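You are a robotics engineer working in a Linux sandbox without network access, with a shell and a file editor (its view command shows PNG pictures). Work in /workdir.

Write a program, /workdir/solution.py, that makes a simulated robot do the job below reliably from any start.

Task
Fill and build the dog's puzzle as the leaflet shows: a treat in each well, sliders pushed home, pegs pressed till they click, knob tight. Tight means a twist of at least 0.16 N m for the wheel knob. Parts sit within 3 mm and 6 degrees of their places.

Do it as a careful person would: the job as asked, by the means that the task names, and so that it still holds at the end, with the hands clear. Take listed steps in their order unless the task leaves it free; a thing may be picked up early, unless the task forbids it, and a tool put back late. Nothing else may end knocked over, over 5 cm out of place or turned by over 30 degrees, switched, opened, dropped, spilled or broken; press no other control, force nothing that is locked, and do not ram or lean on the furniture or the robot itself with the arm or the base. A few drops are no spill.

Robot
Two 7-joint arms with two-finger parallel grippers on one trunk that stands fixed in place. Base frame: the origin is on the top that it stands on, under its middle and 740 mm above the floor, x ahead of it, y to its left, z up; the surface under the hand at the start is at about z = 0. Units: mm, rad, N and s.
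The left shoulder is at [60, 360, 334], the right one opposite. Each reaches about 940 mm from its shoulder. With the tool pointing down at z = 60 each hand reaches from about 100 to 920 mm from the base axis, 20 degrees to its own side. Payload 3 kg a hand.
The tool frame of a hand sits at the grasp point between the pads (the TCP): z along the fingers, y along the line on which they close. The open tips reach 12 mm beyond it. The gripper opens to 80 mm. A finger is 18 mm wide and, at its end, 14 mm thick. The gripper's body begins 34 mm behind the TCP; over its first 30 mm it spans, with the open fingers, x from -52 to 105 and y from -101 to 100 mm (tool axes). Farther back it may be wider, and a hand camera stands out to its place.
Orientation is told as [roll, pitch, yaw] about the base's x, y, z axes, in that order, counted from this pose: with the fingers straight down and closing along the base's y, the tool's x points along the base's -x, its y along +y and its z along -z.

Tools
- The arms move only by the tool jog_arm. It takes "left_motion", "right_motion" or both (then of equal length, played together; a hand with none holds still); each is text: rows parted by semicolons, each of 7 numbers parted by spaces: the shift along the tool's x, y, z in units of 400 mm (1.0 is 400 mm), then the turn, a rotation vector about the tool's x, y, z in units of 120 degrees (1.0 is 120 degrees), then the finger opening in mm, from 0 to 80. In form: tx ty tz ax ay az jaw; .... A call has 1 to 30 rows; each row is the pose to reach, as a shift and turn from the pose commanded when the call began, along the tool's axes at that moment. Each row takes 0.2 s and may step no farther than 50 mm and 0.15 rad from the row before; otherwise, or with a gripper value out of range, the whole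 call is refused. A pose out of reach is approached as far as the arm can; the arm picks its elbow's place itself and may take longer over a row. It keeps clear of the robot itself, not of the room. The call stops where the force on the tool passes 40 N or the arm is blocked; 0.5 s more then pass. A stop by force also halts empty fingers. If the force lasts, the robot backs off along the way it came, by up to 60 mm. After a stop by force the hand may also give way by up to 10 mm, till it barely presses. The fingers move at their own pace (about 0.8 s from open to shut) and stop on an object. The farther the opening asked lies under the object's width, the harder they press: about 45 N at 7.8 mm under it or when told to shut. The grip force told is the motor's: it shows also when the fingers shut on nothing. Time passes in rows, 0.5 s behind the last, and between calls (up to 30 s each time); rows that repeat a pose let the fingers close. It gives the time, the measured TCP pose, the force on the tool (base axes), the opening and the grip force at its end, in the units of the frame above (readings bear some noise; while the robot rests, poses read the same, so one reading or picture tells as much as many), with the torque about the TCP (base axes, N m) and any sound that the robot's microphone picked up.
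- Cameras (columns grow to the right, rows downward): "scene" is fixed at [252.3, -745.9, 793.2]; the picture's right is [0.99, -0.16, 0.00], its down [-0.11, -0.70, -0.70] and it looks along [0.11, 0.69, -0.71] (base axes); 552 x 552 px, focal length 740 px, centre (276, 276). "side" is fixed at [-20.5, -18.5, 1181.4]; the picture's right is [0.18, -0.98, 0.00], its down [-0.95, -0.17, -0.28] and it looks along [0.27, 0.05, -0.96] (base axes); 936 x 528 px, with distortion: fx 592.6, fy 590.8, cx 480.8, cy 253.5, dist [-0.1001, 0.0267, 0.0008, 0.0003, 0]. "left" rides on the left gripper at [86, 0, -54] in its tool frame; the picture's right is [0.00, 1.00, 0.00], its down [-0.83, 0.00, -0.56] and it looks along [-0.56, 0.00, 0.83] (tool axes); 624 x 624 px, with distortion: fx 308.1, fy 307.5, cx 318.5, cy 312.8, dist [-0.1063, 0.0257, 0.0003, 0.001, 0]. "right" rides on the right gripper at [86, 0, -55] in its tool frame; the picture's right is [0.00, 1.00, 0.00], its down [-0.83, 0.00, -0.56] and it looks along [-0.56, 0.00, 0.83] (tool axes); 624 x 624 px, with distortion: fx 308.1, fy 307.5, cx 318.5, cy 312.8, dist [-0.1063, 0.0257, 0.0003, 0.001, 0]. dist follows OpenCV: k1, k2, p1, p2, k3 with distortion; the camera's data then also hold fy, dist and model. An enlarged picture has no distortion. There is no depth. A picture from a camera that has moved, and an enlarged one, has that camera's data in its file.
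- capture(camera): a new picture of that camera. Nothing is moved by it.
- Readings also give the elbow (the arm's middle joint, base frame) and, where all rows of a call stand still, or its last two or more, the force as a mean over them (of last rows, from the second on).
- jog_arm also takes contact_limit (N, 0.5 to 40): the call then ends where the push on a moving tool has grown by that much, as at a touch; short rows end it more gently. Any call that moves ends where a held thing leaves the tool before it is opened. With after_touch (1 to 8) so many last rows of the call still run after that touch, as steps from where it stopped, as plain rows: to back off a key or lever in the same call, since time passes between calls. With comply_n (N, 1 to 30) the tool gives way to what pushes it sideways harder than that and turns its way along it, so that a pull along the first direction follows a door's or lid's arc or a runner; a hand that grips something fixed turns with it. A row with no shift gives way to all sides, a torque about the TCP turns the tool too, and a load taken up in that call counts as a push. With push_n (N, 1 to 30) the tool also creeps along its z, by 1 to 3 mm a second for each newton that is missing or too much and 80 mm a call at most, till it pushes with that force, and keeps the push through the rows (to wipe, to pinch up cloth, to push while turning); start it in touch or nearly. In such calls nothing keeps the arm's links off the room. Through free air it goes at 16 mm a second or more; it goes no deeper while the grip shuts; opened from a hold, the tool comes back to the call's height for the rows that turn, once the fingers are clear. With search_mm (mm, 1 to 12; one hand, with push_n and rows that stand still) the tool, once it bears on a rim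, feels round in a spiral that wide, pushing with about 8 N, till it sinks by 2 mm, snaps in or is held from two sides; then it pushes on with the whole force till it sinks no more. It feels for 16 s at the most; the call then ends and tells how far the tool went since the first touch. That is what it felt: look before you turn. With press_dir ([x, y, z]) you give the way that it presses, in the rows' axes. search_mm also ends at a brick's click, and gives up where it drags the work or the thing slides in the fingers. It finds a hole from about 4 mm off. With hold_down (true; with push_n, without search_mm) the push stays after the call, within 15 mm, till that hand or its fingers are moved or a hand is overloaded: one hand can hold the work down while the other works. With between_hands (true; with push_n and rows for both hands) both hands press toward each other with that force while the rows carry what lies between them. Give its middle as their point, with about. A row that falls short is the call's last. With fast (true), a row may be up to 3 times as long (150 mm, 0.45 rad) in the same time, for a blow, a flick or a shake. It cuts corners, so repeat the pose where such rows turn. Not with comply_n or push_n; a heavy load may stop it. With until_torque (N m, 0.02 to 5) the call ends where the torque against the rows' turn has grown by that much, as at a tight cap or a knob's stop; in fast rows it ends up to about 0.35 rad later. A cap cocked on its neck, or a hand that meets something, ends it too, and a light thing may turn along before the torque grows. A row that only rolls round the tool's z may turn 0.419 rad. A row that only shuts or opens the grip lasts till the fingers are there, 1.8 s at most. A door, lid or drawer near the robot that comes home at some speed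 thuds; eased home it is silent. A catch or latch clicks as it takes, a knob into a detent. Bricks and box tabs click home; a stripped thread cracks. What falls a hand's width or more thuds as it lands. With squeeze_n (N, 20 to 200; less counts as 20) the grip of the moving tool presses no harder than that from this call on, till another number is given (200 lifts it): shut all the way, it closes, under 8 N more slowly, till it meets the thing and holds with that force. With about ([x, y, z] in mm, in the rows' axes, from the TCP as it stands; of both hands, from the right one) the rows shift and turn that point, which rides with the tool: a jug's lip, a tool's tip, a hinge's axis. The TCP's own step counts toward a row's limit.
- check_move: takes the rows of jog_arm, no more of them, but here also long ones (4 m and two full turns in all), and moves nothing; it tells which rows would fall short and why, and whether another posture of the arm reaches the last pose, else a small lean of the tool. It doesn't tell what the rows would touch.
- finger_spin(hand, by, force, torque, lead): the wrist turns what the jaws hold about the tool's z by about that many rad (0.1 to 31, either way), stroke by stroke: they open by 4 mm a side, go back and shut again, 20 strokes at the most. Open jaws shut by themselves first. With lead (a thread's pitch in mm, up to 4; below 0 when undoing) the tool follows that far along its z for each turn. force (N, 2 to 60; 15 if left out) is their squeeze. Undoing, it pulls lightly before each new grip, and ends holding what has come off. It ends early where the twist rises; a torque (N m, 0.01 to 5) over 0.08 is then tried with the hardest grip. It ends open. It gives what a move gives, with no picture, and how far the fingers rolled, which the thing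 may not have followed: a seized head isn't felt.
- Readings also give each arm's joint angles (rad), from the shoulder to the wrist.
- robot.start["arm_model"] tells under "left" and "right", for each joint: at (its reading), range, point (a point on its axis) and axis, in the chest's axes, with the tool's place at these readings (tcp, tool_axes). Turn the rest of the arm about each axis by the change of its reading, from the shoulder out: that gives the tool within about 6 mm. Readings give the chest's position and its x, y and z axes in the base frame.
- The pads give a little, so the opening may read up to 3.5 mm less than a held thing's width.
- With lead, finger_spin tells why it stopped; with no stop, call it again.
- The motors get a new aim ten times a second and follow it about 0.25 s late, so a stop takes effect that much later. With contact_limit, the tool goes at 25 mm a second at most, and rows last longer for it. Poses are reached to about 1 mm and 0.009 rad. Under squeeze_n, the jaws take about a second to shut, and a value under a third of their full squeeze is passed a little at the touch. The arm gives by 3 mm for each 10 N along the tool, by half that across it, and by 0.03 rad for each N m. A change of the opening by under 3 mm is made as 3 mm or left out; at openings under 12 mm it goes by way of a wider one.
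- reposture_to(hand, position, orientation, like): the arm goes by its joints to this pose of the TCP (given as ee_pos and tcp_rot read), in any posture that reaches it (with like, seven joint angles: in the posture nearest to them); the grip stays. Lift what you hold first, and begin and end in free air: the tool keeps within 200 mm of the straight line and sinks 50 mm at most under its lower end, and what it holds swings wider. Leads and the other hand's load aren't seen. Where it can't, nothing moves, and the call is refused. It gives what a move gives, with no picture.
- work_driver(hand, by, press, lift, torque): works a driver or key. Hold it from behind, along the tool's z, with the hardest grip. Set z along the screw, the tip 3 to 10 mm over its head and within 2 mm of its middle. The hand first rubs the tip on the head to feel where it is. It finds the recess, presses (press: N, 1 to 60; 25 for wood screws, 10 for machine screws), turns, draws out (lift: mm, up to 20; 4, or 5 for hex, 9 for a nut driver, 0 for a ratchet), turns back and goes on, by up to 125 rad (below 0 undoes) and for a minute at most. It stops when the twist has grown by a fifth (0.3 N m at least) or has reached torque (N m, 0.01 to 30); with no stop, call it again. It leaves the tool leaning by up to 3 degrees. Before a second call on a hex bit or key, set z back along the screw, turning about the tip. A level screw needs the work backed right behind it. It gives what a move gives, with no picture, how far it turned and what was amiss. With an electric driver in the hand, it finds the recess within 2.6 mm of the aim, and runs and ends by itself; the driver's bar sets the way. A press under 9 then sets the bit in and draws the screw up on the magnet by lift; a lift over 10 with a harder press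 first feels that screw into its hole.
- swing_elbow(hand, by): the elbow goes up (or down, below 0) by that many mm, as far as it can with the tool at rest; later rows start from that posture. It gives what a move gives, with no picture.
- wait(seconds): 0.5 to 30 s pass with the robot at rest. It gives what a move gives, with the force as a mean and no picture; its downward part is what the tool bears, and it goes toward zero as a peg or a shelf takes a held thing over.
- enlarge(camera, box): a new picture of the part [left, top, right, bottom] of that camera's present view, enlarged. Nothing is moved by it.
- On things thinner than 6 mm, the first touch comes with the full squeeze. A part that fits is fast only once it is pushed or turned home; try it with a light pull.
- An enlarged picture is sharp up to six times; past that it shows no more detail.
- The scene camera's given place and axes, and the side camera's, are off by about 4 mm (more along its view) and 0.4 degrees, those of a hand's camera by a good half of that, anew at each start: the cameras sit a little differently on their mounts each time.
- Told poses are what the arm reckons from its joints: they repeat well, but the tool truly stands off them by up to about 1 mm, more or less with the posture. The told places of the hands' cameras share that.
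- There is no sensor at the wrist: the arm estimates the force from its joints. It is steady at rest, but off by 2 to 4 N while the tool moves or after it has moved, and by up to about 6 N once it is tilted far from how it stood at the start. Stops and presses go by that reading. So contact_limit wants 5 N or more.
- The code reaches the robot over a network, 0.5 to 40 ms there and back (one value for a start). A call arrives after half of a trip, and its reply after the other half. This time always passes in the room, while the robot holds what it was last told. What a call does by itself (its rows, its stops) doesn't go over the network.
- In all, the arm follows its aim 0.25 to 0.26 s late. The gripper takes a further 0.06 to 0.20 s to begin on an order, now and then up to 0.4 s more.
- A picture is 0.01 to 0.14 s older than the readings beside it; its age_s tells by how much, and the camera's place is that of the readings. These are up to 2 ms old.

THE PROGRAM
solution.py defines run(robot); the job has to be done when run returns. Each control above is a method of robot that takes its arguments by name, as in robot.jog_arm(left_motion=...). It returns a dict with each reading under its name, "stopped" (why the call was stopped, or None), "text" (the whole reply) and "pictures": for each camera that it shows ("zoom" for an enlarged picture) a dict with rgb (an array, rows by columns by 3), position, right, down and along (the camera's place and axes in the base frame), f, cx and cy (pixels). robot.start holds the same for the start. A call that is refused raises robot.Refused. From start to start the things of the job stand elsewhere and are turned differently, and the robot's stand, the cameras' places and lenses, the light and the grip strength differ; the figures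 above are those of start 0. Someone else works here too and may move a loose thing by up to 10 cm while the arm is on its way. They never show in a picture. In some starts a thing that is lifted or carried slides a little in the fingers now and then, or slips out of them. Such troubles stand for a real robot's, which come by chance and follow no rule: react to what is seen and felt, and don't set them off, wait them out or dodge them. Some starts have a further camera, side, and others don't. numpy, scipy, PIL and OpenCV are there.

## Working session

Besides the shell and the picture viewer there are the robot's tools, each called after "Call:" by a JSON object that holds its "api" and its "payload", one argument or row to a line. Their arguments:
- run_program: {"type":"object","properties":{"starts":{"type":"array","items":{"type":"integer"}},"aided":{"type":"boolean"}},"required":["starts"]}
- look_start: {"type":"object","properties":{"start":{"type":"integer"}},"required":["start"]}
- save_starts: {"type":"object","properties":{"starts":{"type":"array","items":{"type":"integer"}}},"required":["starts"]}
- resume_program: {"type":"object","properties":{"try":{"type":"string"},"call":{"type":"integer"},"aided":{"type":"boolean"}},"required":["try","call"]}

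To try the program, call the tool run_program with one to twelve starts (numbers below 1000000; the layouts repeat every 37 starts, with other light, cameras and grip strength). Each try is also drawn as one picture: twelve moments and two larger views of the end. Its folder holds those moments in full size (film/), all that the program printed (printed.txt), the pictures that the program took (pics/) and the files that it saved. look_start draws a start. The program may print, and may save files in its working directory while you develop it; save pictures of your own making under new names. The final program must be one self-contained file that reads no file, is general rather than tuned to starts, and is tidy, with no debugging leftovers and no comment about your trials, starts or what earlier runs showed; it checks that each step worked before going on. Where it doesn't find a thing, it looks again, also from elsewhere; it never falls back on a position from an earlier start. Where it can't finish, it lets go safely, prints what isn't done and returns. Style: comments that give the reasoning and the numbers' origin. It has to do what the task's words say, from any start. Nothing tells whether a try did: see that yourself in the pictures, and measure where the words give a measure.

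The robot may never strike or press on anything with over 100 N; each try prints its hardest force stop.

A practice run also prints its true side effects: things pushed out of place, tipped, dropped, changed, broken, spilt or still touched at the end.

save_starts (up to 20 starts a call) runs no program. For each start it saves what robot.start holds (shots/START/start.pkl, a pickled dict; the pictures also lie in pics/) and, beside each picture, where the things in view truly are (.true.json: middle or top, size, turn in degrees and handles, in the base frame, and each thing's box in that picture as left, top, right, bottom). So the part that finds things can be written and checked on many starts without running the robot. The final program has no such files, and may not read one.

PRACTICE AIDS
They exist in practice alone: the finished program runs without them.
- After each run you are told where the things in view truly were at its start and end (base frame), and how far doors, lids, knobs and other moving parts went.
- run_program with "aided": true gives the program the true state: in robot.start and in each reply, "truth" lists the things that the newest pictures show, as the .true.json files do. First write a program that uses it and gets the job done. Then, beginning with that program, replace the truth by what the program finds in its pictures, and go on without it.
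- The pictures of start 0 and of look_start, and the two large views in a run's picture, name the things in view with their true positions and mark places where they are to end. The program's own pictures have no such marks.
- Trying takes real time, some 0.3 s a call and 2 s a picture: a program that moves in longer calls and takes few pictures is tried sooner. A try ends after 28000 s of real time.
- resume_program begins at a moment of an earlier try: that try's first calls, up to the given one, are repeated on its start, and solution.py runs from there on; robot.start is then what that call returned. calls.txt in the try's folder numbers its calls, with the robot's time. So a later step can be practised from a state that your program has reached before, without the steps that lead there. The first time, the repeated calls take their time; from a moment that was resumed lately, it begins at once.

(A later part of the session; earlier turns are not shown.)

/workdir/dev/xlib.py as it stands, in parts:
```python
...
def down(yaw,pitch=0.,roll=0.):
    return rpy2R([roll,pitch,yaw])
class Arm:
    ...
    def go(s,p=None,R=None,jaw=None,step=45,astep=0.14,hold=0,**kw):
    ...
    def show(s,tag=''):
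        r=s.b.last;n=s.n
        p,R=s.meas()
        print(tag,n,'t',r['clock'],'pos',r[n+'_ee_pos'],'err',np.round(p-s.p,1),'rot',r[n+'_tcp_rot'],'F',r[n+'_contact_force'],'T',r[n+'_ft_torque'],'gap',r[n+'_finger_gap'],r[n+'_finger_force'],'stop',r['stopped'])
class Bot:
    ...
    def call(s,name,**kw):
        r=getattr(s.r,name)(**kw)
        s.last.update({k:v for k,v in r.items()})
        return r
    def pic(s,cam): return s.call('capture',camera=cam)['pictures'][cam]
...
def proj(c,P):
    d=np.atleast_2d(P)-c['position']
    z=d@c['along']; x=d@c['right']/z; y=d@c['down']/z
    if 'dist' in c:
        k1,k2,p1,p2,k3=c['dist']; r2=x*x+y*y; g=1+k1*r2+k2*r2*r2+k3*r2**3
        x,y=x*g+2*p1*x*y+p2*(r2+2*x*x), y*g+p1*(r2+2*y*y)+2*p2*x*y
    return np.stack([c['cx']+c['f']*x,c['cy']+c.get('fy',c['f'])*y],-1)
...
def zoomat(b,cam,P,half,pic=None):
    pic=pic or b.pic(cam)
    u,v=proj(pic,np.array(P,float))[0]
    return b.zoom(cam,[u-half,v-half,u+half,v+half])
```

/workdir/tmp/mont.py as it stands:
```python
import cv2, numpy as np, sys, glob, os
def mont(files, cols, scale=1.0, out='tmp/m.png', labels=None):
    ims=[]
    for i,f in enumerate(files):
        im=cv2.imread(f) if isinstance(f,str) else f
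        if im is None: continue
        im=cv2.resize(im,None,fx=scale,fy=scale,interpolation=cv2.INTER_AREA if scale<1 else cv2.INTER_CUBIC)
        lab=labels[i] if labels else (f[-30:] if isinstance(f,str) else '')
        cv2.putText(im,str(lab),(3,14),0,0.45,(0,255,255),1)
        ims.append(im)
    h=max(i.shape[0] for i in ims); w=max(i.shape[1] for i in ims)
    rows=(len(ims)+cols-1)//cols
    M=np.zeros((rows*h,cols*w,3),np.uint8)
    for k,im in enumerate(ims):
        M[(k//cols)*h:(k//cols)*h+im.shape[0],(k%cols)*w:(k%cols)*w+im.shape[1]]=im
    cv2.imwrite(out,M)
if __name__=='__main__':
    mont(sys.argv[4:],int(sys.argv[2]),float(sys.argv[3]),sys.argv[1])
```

View /workdir/tmp/m1.png

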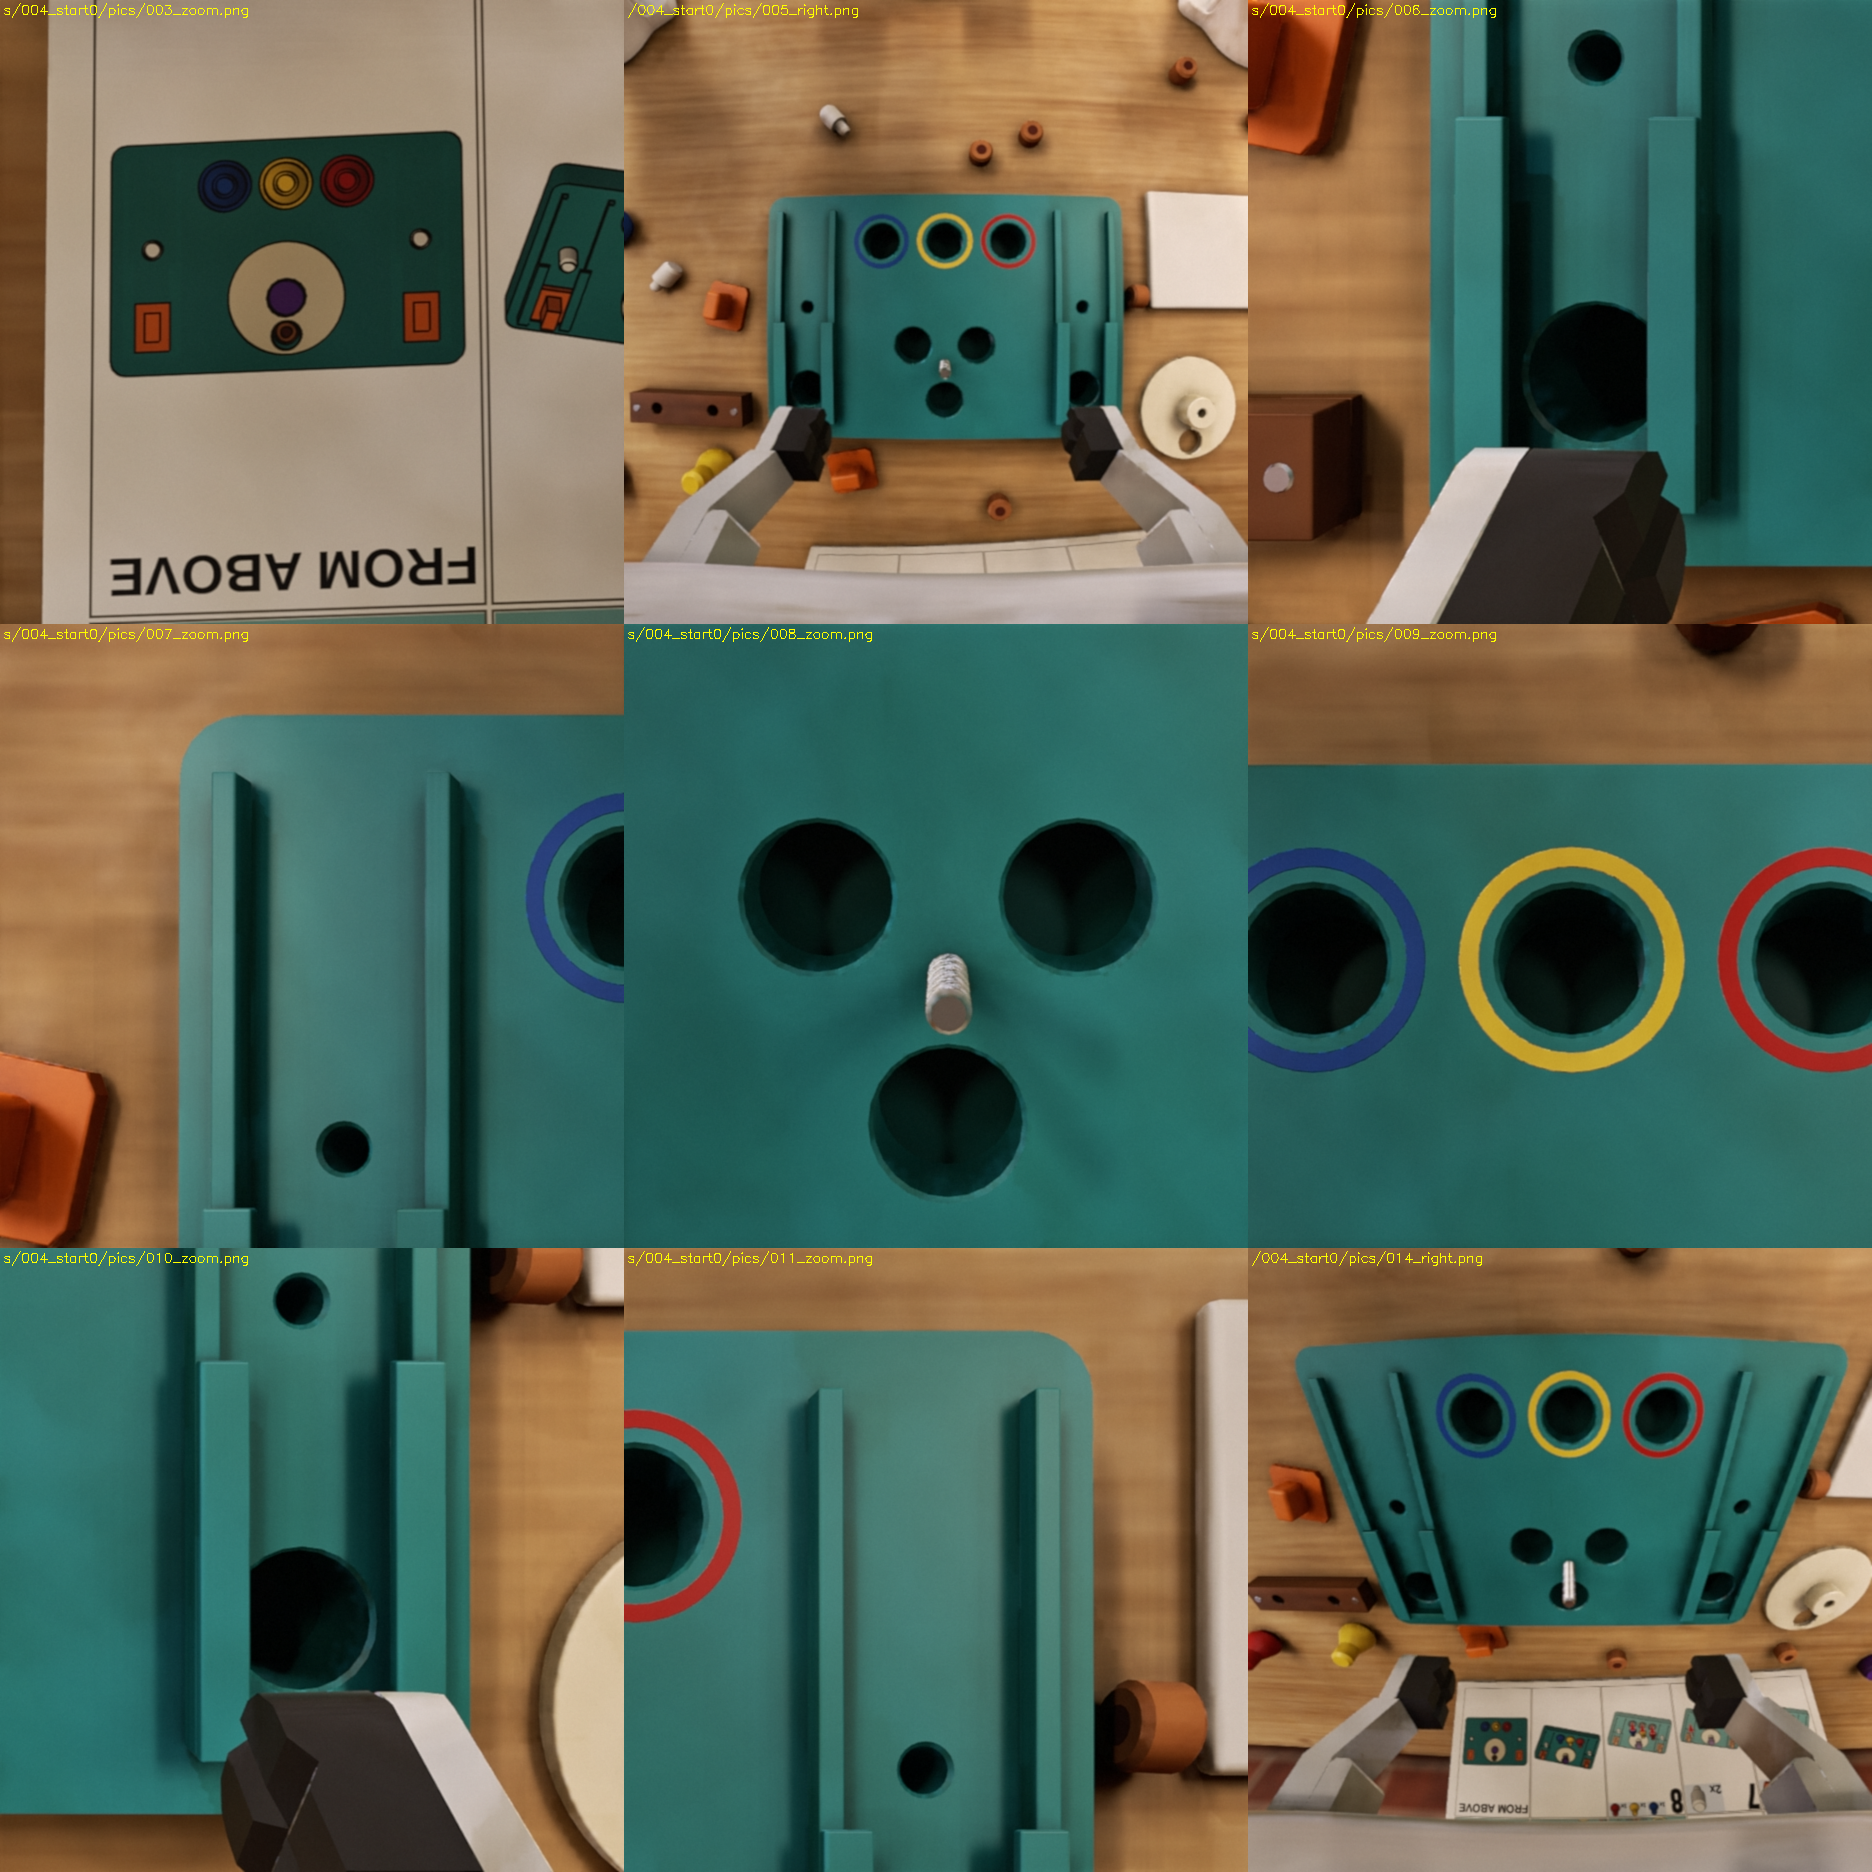

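View /workdir/tmp/m2.png

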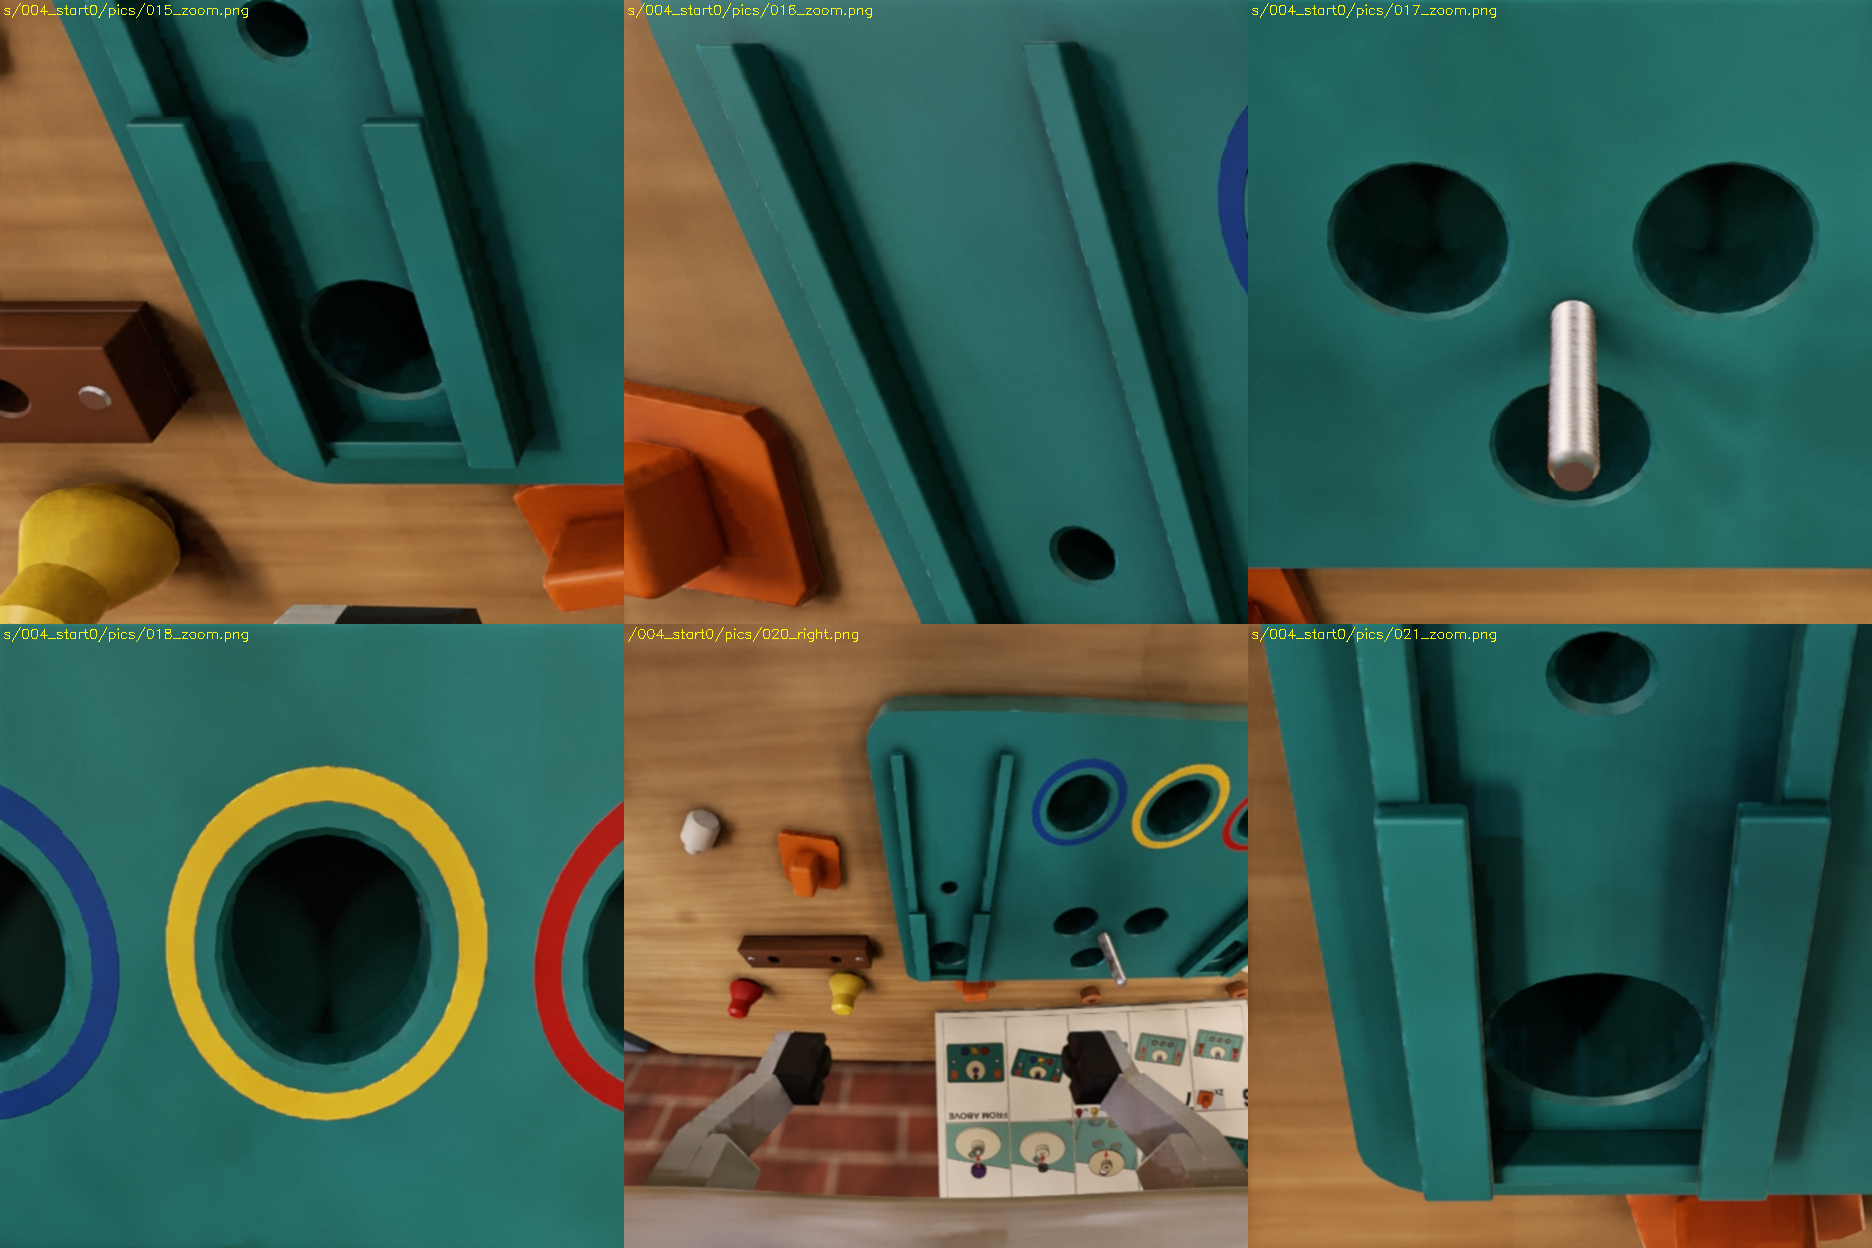

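View /workdir/tmp/m3.png

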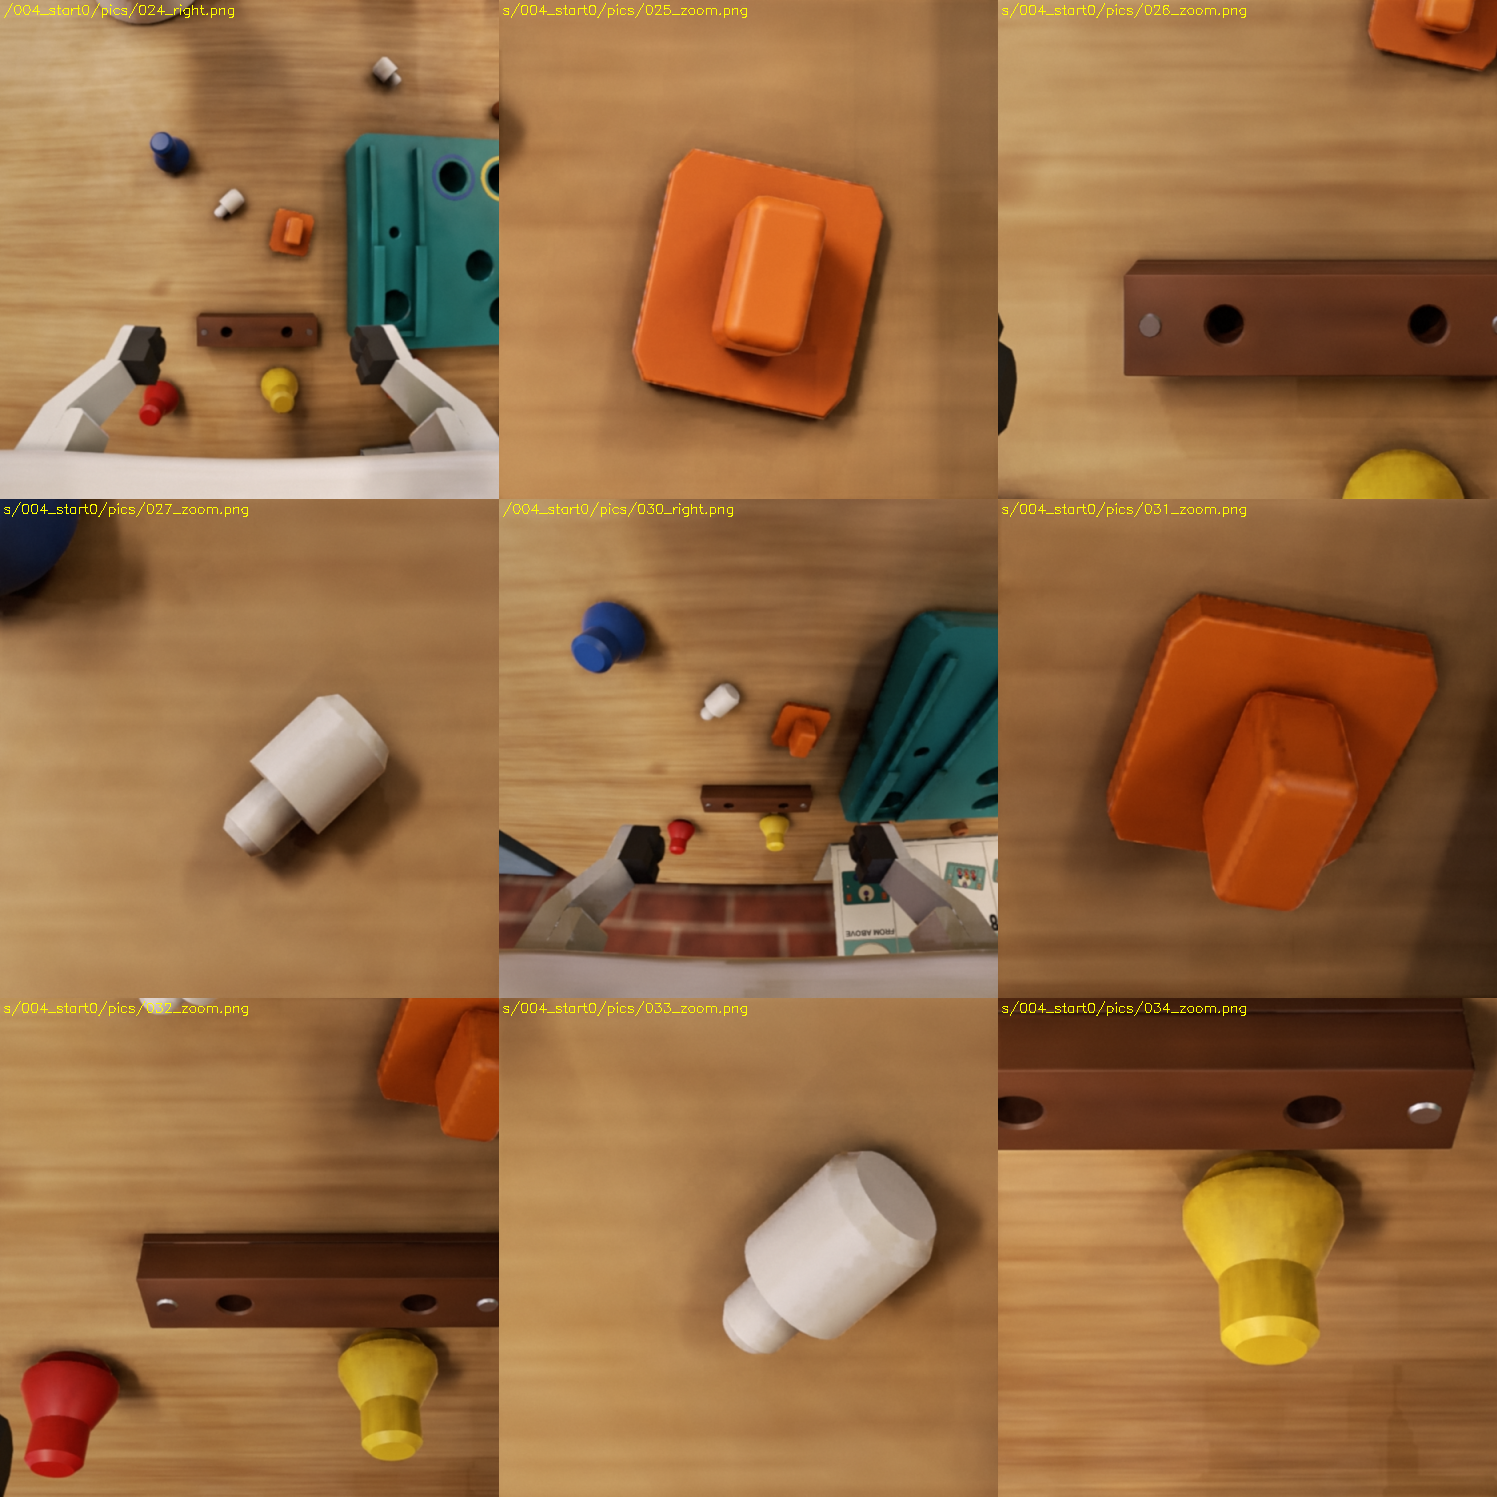

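View /workdir/tmp/m4.png

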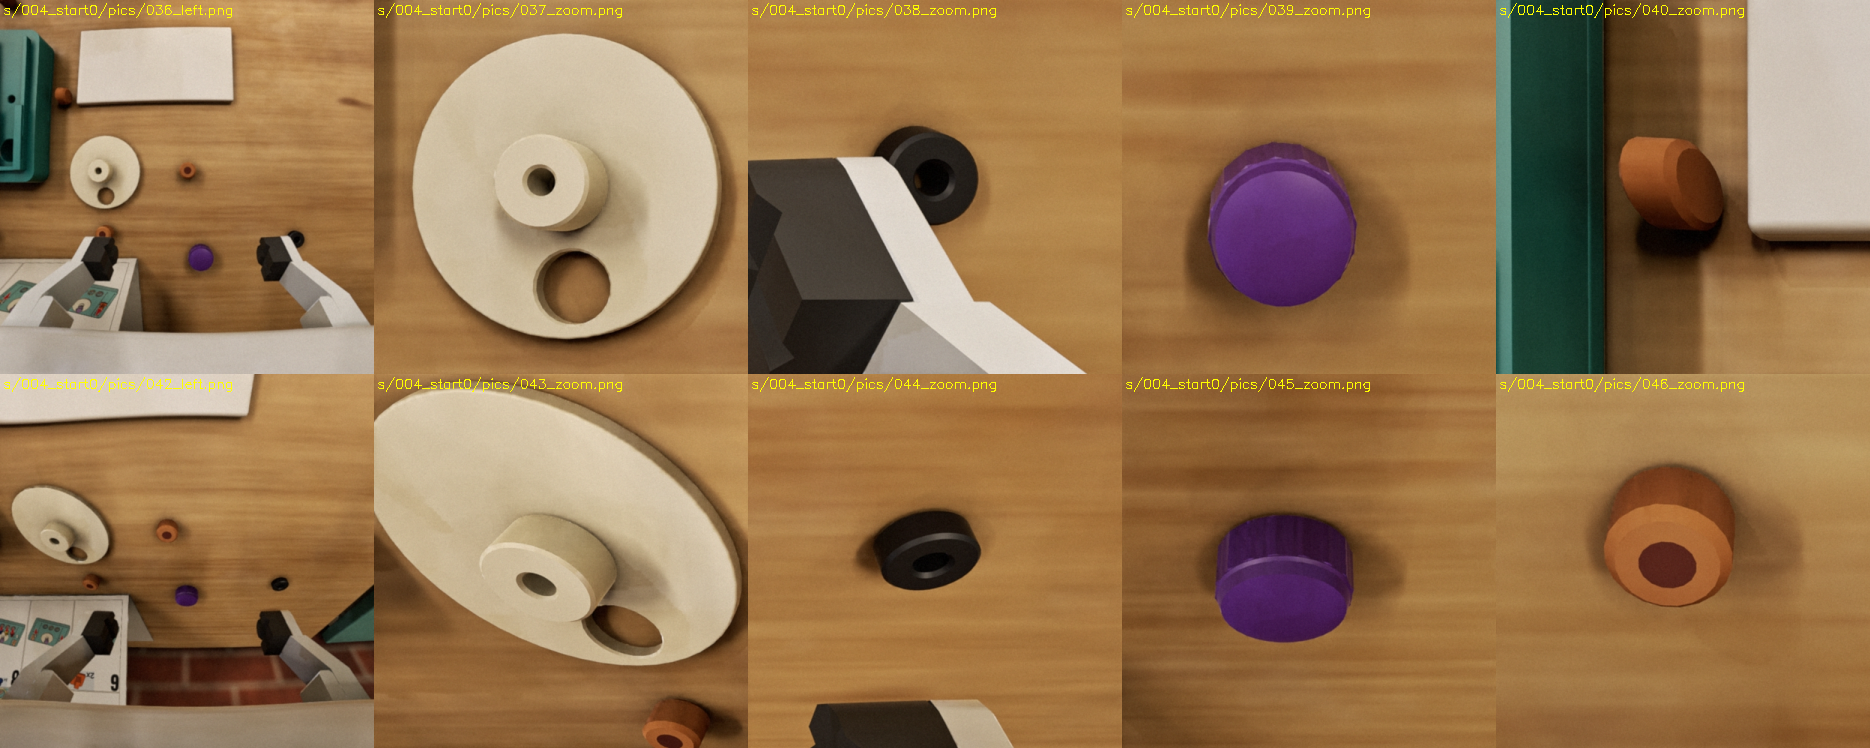

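```bash
cd /workdir; cat > dev/x1.py <<'E'
def run(robot):
    b=Bot(robot); A=b.R
    A.go([430,-540,200],down(0,0)); A.show()
    for jaw in (80,18,0):
        A.go([430,-540,25],down(0,0),jaw=jaw,hold=5); A.show('pre')
        r=A.go([430,-540,-5],step=3,contact_limit=5); A.show('touch jaw %d'%jaw)
        if jaw==80: print(r['text'])
    A.go([430,-540,100],jaw=18)
    for deg in (-20,-30,-40,-50,-60,20,35,45,55,65,75):
        A.go([430,-540,130]); A.go(R=down(0,math.radians(deg))); 
        A.go([430,-540,90 if deg<0 else 70]); A.show('pre')
        r=A.go([430,-540,-5],step=4,contact_limit=6); A.show('touch pitch %d'%deg)
        if deg in (-40,55): b.pic('side')
    A.go([430,-540,150]); A.go(R=down(0,0))
    A.go([430,-200,200],down(0,0),jaw=20)
    L=b.L
    L.go([430,200,260],down(0,0)); L.go(R=down(-math.pi/2,-0.7)); L.show()
    p=b.pic('left'); zoomat(b,'left',[420,-200,250],110,p); zoomat(b,'left',[430,-200,210],52,p)
    A.go(R=down(math.pi/2,0)); p=b.pic('left'); zoomat(b,'left',[430,-200,250],110,p); zoomat(b,'left',[430,-200,210],52,p); b.pic('right')
    print(b.call('check_move',right_motion='0 0 0 0 0 0 20; 0 2 0 0 0 0 20; 0 0 0 0 0 1.4 20'))
E
cat dev/xlib.py dev/x1.py > solution.py
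cat > tmp/pics.py <<'E'
import json, numpy as np, cv2, sys
sys.path.insert(0,'/workdir/dev')
def load(f):
    f=f.replace('.png','').replace('.json','')
    c=json.load(open(f+'.json'))
    for k in('position','right','down','along','dist'):
        if k in c: c[k]=np.array(c[k],float)
    c['rgb']=cv2.imread(f+'.png')[:,:,::-1].copy()
    return c
from xlib import proj
def ortho(c,x0,x1,y0,y1,z,res):
    xs=np.arange(x0,x1,res); ys=np.arange(y0,y1,res)
    X,Y=np.meshgrid(xs,ys,indexing='ij')
    uv=proj(c,np.stack([X.ravel(),Y.ravel(),np.full(X.size,z)],1)).astype(np.float32).reshape(*X.shape,2)
    return cv2.remap(c['rgb'],uv[...,0],uv[...,1],cv2.INTER_LINEAR)
def ray(c,uv):
    uv=np.atleast_2d(uv).astype(float)
    K=np.array([[c['f'],0,c['cx']],[0,c.get('fy',c['f']),c['cy']],[0,0,1]])
    n=cv2.undistortPoints(uv[:,None,:],K,c.get('dist'))[:,0]
    return n[:,:1]*c['right']+n[:,1:]*c['down']+c['along']
def onz(c,uv,z):
    d=ray(c,uv); return c['position']+d*((z-c['position'][2])/d[:,2:])
def tri(obs):
    A=np.zeros((3,3));b=np.zeros(3)
    for c,uv in obs:
        d=ray(c,uv)[0]; d/=np.linalg.norm(d); M=np.eye(3)-np.outer(d,d); A+=M; b+=M@c['position']
    return np.linalg.solve(A,b)
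E
cat > tmp/a.py <<'E'
from pics import *
np.set_printoptions(precision=1,suppress=True)
L=lambda n: load('/workdir/runs/004_start0/pics/%03d_zoom'%n)
print('yellow',tri([(L(9),(324,335)),(L(18),(326,321))]))
print('peg hole',tri([(L(6),(347,57)),(L(15),(274,28)),(L(21),(354,47))]))
print('post top',tri([(L(8),(325,388)),(L(17),(326,476))]))
print('lip corner',tri([(L(6),(255,118)),(L(15),(188,124)),(L(21),(218,193))]))
print('lip corner2',tri([(L(6),(400,118)),(L(15),(363,124)),(L(21),(490,193))]))
print('rail',tri([(L(7),(236,149)),(L(16),(110,44))]))
print('rail',tri([(L(7),(426,149)),(L(16),(400,44))]))
for n,pts in ((8,[(192,271),(453,271),(321,496),(114,271),(270,271)]),(9,[(65,335),(324,335),(582,335),(211,335),(437,335),(231,335),(247,335),(324,140)]),(6,[(347,57),(320,57),(374,57),(347,372),(347,566),(182,300)]),(10,[(301,52),(301,370),(470,200)])):
    print(n,onz(L(n),pts,30))
E
cd tmp; python3 a.py
```

```text
yellow [326.3  21.8  23.4]
peg hole [383.6 -96.5  30.7]
post top [432.   22.   74.6]
lip corner [ 397.4 -111.9   40.4]
lip corner2 [397.2 -80.5  40.8]
rail [ 301.6 -119.    35.3]
rail [301.4 -77.4  34.4]
8 [[416.6  -5.2  30. ]
 [416.5  48.9  30. ]
 [463.2  21.7  30. ]
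 [416.7 -21.3  30. ]
 [416.6  11.   30. ]]
9 [[328.  -32.4  30. ]
 [327.9  22.   30. ]
 [327.8  76.2  30. ]
 [327.9  -1.7  30. ]
 [327.8  45.8  30. ]
 [327.9   2.5  30. ]
 [327.9   5.9  30. ]
 [286.9  21.9  30. ]]
6 [[ 384.5  -96.6   30. ]
 [ 384.5 -102.7   30. ]
 [ 384.5  -90.6   30. ]
 [ 455.   -96.5   30. ]
 [ 498.5  -96.4   30. ]
 [ 439.  -133.5   30. ]]
10 [[384.  140.9  30. ]
 [454.6 141.1  30. ]
 [416.7 178.5  30. ]]
```

Call:
{"api": "run_program", "payload": {
  "starts": [0],
  "aided": true
}}

```text
start 0: the program ran to its end; ended at 108 s after 68 calls; force stops 0; side effects: none; picture: runs/005_start0/film.png
truly, at the start (base frame, mm): puzzle board middle [388.0, 20.0, 37.0], turned -90.0 degrees; round dog treat middle [565.0, 263.0, 8.0], turned 44.0 degrees; round dog treat middle [369.0, 200.0, 11.0], turned -3.0 degrees; round dog treat middle [570.0, 72.0, 8.0], turned 163.0 degrees; round dog treat middle [138.0, 262.0, 8.0], turned -97.0 degrees; round dog treat middle [184.0, 343.0, 8.0], turned -36.0 degrees; round dog treat middle [479.0, 378.0, 8.0], turned -174.0 degrees; round dog treat middle [214.0, 102.0, 8.0], turned 12.0 degrees; round dog treat middle [234.0, 54.0, 8.0], turned 79.0 degrees; window wheel middle [479.0, 261.0, 11.0], turned -86.0 degrees; wheel collar middle [575.0, 531.0, 5.0], turned -65.0 degrees; puzzle slider middle [537.0, -69.0, 14.0], turned -169.0 degrees; puzzle slider middle [378.0, -194.0, 14.0], turned 78.0 degrees; red cone middle [555.0, -332.0, 21.0], turned 95.0 degrees; yellow cone middle [538.0, -207.0, 21.0], turned 9.0 degrees; blue cone middle [296.0, -319.0, 21.0], turned 71.0 degrees
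truly, at the end (base frame, mm): puzzle board middle [388.0, 20.0, 37.0], turned -90.0 degrees; round dog treat middle [565.0, 263.0, 8.0], turned 44.0 degrees; round dog treat middle [369.0, 200.0, 11.0], turned -3.0 degrees; round dog treat middle [570.0, 72.0, 8.0], turned 163.0 degrees; round dog treat middle [138.0, 262.0, 8.0], turned -97.0 degrees; round dog treat middle [184.0, 343.0, 8.0], turned -36.0 degrees; round dog treat middle [479.0, 378.0, 8.0], turned -174.0 degrees; round dog treat middle [214.0, 102.0, 8.0], turned 12.0 degrees; round dog treat middle [234.0, 54.0, 8.0], turned 79.0 degrees; window wheel middle [479.0, 261.0, 11.0], turned -86.0 degrees; wheel collar middle [575.0, 531.0, 5.0], turned -65.0 degrees; puzzle slider middle [537.0, -69.0, 14.0], turned -169.0 degrees; puzzle slider middle [378.0, -194.0, 14.0], turned 78.0 degrees; red cone middle [555.0, -332.0, 21.0], turned 95.0 degrees; yellow cone middle [538.0, -207.0, 21.0], turned 9.0 degrees; blue cone middle [296.0, -319.0, 21.0], turned 71.0 degrees
t by 615.0 mm and 0.0 rad; another posture of the arm reaches the last pose)', 'right hand would fall short': 'row 2, 3 (row 2: joint 2, 4 at its end (1 is at the shoulder); short by 615.0 mm and 0.0 rad; another posture of the arm reaches the last pose)', 'truth': [{'name': 'puzzle board', 'centre': [388.0, 20.0, 37.0], 'size': [310.0, 210.0, 74.0], 'yaw': -90.0, 'tilt': 0, 'foot_top_z': [0.0, 74.0]}, {'name': 'round dog treat', 'centre': [565.0, 263.0, 8.0], 'size': [22.0, 22.0, 15.0], 'yaw': 44.0, 'tilt': 0, 'foot_top_z': [0.0, 15.0]}, {'name': 'round dog treat', 'centre': [369.0, 200.0, 11.0], 'size': [22.0, 22.0, 15.0], 'yaw': -3.0, 'tilt': 90, 'foot_top_z': [-4.0, 26.0]}, {'name': 'round dog treat', 'centre': [570.0, 72.0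, 8.0], 'size': [22.0, 22.0, 15.0], 'yaw': 163.0, 'tilt': 0, 'foot_top_z': [0.0, 15.0]}, {'name': 'round dog treat', 'centre': [138.0, 262.0, 8.0], 'size': [22.0, 22.0, 15.0], 'yaw': -97.0, 'tilt': 0, 'foot_top_z': [0.0, 15.0]}, {'name': 'round dog treat', 'centre': [184.0, 343.0, 8.0], 'size': [22.0, 22.0, 15.0], 'yaw': -36.0, 'tilt': 0, 'foot_top_z': [0.0, 15.0]}, {'name': 'round dog treat', 'centre': [479.0, 378.0, 8.0], 'size': [22.0, 22.0, 15.0], 'yaw': -174.0, 'tilt': 0, 'foot_top_z': [0.0, 15.0]}, {'name': 'round dog treat', 'centre': [214.0, 102.0, 8.0], 'size': [22.0, 22.0, 15.0], 'yaw': 12.0, 'tilt': 0, 'foot_top_z': [0.0, 15.0]}, {'name': 'round dog treat', 'centre': [234.0, 54.0, 8.0], 'size': [22.0, 22.0, 15.0], 'yaw': 79.0, 'tilt': 0, 'foot_top_z': [0.0, 15.0]}, {'name': 'window wheel', 'centre': [479.0, 261.0, 11.0], 'size': [101.0, 101.0, 22.0], 'yaw': -86.0, 'tilt': 0, 'foot_top_z': [0.0, 22.0]}, {'name': 'wheel collar', 'centre': [575.0, 531.0, 5.0], 'size': [24.0, 23.0, 9.0], 'yaw': -65.0, 'tilt': 0, 'foot_top_z': [0.0, 9.0]}, {'name': 'puzzle slider', 'centre': [537.0, -69.0, 14.0], 'size': [40.0, 44.0, 27.0], 'yaw': -169.0, 'tilt': 0, 'foot_top_z': [0.0, 27.0]}, {'name': 'puzzle slider', 'centre': [378.0, -194.0, 14.0], 'size': [40.0, 44.0, 27.0], 'yaw': 78.0, 'tilt': 0, 'foot_top_z': [0.0, 27.0]}, {'name': 'red cone', 'centre': [555.0, -332.0, 21.0], 'size': [38.0, 38.0, 41.0], 'yaw': 95.0, 'tilt': 0, 'foot_top_z': [0.0, 41.0]}, {'name': 'yellow cone', 'centre': [538.0, -207.0, 21.0], 'size': [38.0, 38.0, 41.0], 'yaw': 9.0, 'tilt': 0, 'foot_top_z': [0.0, 41.0]}, {'name': 'blue cone', 'centre': [296.0, -319.0, 21.0], 'size': [38.0, 38.0, 41.0], 'yaw': 71.0, 'tilt': 0, 'foot_top_z': [0.0, 41.0]}], 'pictures': {}}
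```

```bash
cd /workdir; grep -E "^touch" runs/005_start0/printed.txt | cut -c1-260; tail -1 runs/005_start0/printed.txt | cut -c1-700; python3 tmp/mont.py tmp/m1.png 4 0.7 $(ls runs/005_start0/pics/*.png | grep -v 000_ | grep -v side)
```

```text
touch jaw 80 right t 7.2 pos [430.1, -540.0, 12.2] err [0. 0. 0.] rot [-0.002, 0.0, 0.0] F [-0.3, -1.0, 0.7] T [-0.11, -0.06, -0.18] gap 80.0 0.2 stop stopped in row 7 (right hand): the force on the tool changed by as much as was asked; the commanded pose now 
touch jaw 18 right t 10.7 pos [429.9, -540.2, 12.2] err [0. 0. 0.] rot [-0.003, -0.002, 0.0] F [1.9, -0.3, 2.2] T [-0.05, 0.09, -0.22] gap 17.9 0.5 stop stopped in row 6 (right hand): the force on the tool changed by as much as was asked; the commanded pose no
touch jaw 0 right t 14.2 pos [429.6, -540.5, 12.4] err [0. 0. 0.] rot [0.003, 0.0, -0.002] F [1.7, -1.7, 1.9] T [0.02, -0.02, -0.08] gap 0.0 35.3 stop stopped in row 6 (right hand): the force on the tool changed by as much as was asked; the commanded pose now 
touch pitch -20 right t 23.5 pos [430.6, -539.8, 14.4] err [0. 0. 0.] rot [-0.002, -0.346, 0.005] F [-1.2, 1.0, 0.8] T [-0.23, -0.21, -0.19] gap 17.9 0.0 stop stopped in row 21 (right hand): the force on the tool changed by as much as was asked; the commanded 
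touch pitch -30 right t 32.1 pos [430.3, -539.8, 14.8] err [0. 0. 0.] rot [0.005, -0.523, -0.009] F [-3.1, 0.7, 1.9] T [-0.36, -0.46, -0.01] gap 17.9 0.0 stop stopped in row 21 (right hand): the force on the tool changed by as much as was asked; the commanded 
touch pitch -40 right t 39.4 pos [429.1, -539.7, 23.3] err [0. 0. 0.] rot [-0.004, -0.693, 0.005] F [-0.6, 1.0, 2.0] T [-0.12, 0.05, -0.1] gap 17.9 0.0 stop stopped in row 19 (right hand): the force on the tool changed by as much as was asked; the commanded po
touch pitch -50 right t 45.6 pos [431.6, -540.0, 41.7] err [0. 0. 0.] rot [0.003, -0.874, 0.0] F [-2.0, -0.5, -3.1] T [-0.14, -0.35, 0.07] gap 17.9 0.0 stop stopped in row 14 (right hand): the force on the tool changed by as much as was asked; the commanded po
touch pitch -60 right t 50.8 pos [429.5, -540.1, 59.9] err [0. 0. 0.] rot [-0.005, -1.049, 0.002] F [-2.3, 0.3, -1.4] T [-0.21, -0.39, -0.32] gap 17.9 0.1 stop stopped in row 10 (right hand): the force on the tool changed by as much as was asked; the commanded
touch pitch 20 right t 59.4 pos [430.5, -539.3, 14.4] err [0. 0. 0.] rot [0.004, 0.347, 0.002] F [1.5, 0.1, 0.5] T [-0.05, 0.11, 0.01] gap 17.9 0.0 stop stopped in row 16 (right hand): the force on the tool changed by as much as was asked; the commanded pose n
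touch pitch 35 right t 66.8 pos [428.8, -541.1, 14.6] err [0. 0. 0.] rot [0.001, 0.609, 0.002] F [0.6, -0.8, -0.8] T [-0.02, -0.08, -0.18] gap 17.9 0.1 stop stopped in row 16 (right hand): the force on the tool changed by as much as was asked; the commanded po
touch pitch 45 right t 73.8 pos [430.0, -540.0, 14.3] err [0. 0. 0.] rot [-0.002, 0.786, -0.002] F [-0.4, -0.7, 0.2] T [0.04, -0.03, -0.15] gap 17.9 0.1 stop stopped in row 16 (right hand): the force on the tool changed by as much as was asked; the commanded p
touch pitch 55 right t 80.7 pos [430.0, -539.9, 15.9] err [0. 0. 0.] rot [-0.005, 0.956, -0.004] F [-0.6, -1.9, 0.8] T [0.12, -0.03, -0.06] gap 17.9 0.0 stop stopped in row 16 (right hand): the force on the tool changed by as much as was asked; the commanded p
touch pitch 65 right t 87.1 pos [429.6, -540.2, 27.9] err [0. 0. 0.] rot [0.009, 1.14, 0.007] F [-1.5, -1.4, 0.6] T [0.07, 0.1, -0.03] gap 17.9 0.0 stop stopped in row 12 (right hand): the force on the tool changed by as much as was asked; the commanded pose n
touch pitch 75 right t 93.4 pos [431.1, -539.3, 37.8] err [0. 0. 0.] rot [-0.009, 1.306, -0.009] F [-0.4, -0.2, 0.6] T [-0.02, 0.03, -0.06] gap 17.9 0.1 stop stopped in row 10 (right hand): the force on the tool changed by as much as was asked; the commanded p
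{'stopped': None, 'text': 'right hand would fall short: row 2, 3 (row 2: joint 2, 4 at its end (1 is at the shoulder); short by 615.0 mm and 0.0 rad; another posture of the arm reaches the last pose)', 'right hand would fall short': 'row 2, 3 (row 2: joint 2, 4 at its end (1 is at the shoulder); short by 615.0 mm and 0.0 rad; another posture of the arm reaches the last pose)', 'truth': [{'name': 'puzzle board', 'centre': [388.0, 20.0, 37.0], 'size': [310.0, 210.0, 74.0], 'yaw': -90.0, 'tilt': 0, 'foot_top_z': [0.0, 74.0]}, {'name': 'round dog treat', 'centre': [565.0, 263.0, 8.0], 'size': [22.0, 22.0, 15.0], 'yaw': 44.0, 'tilt': 0, 'foot_top_z': [0.0, 15.0]}, {'name': 'round dog treat', 'cen
```

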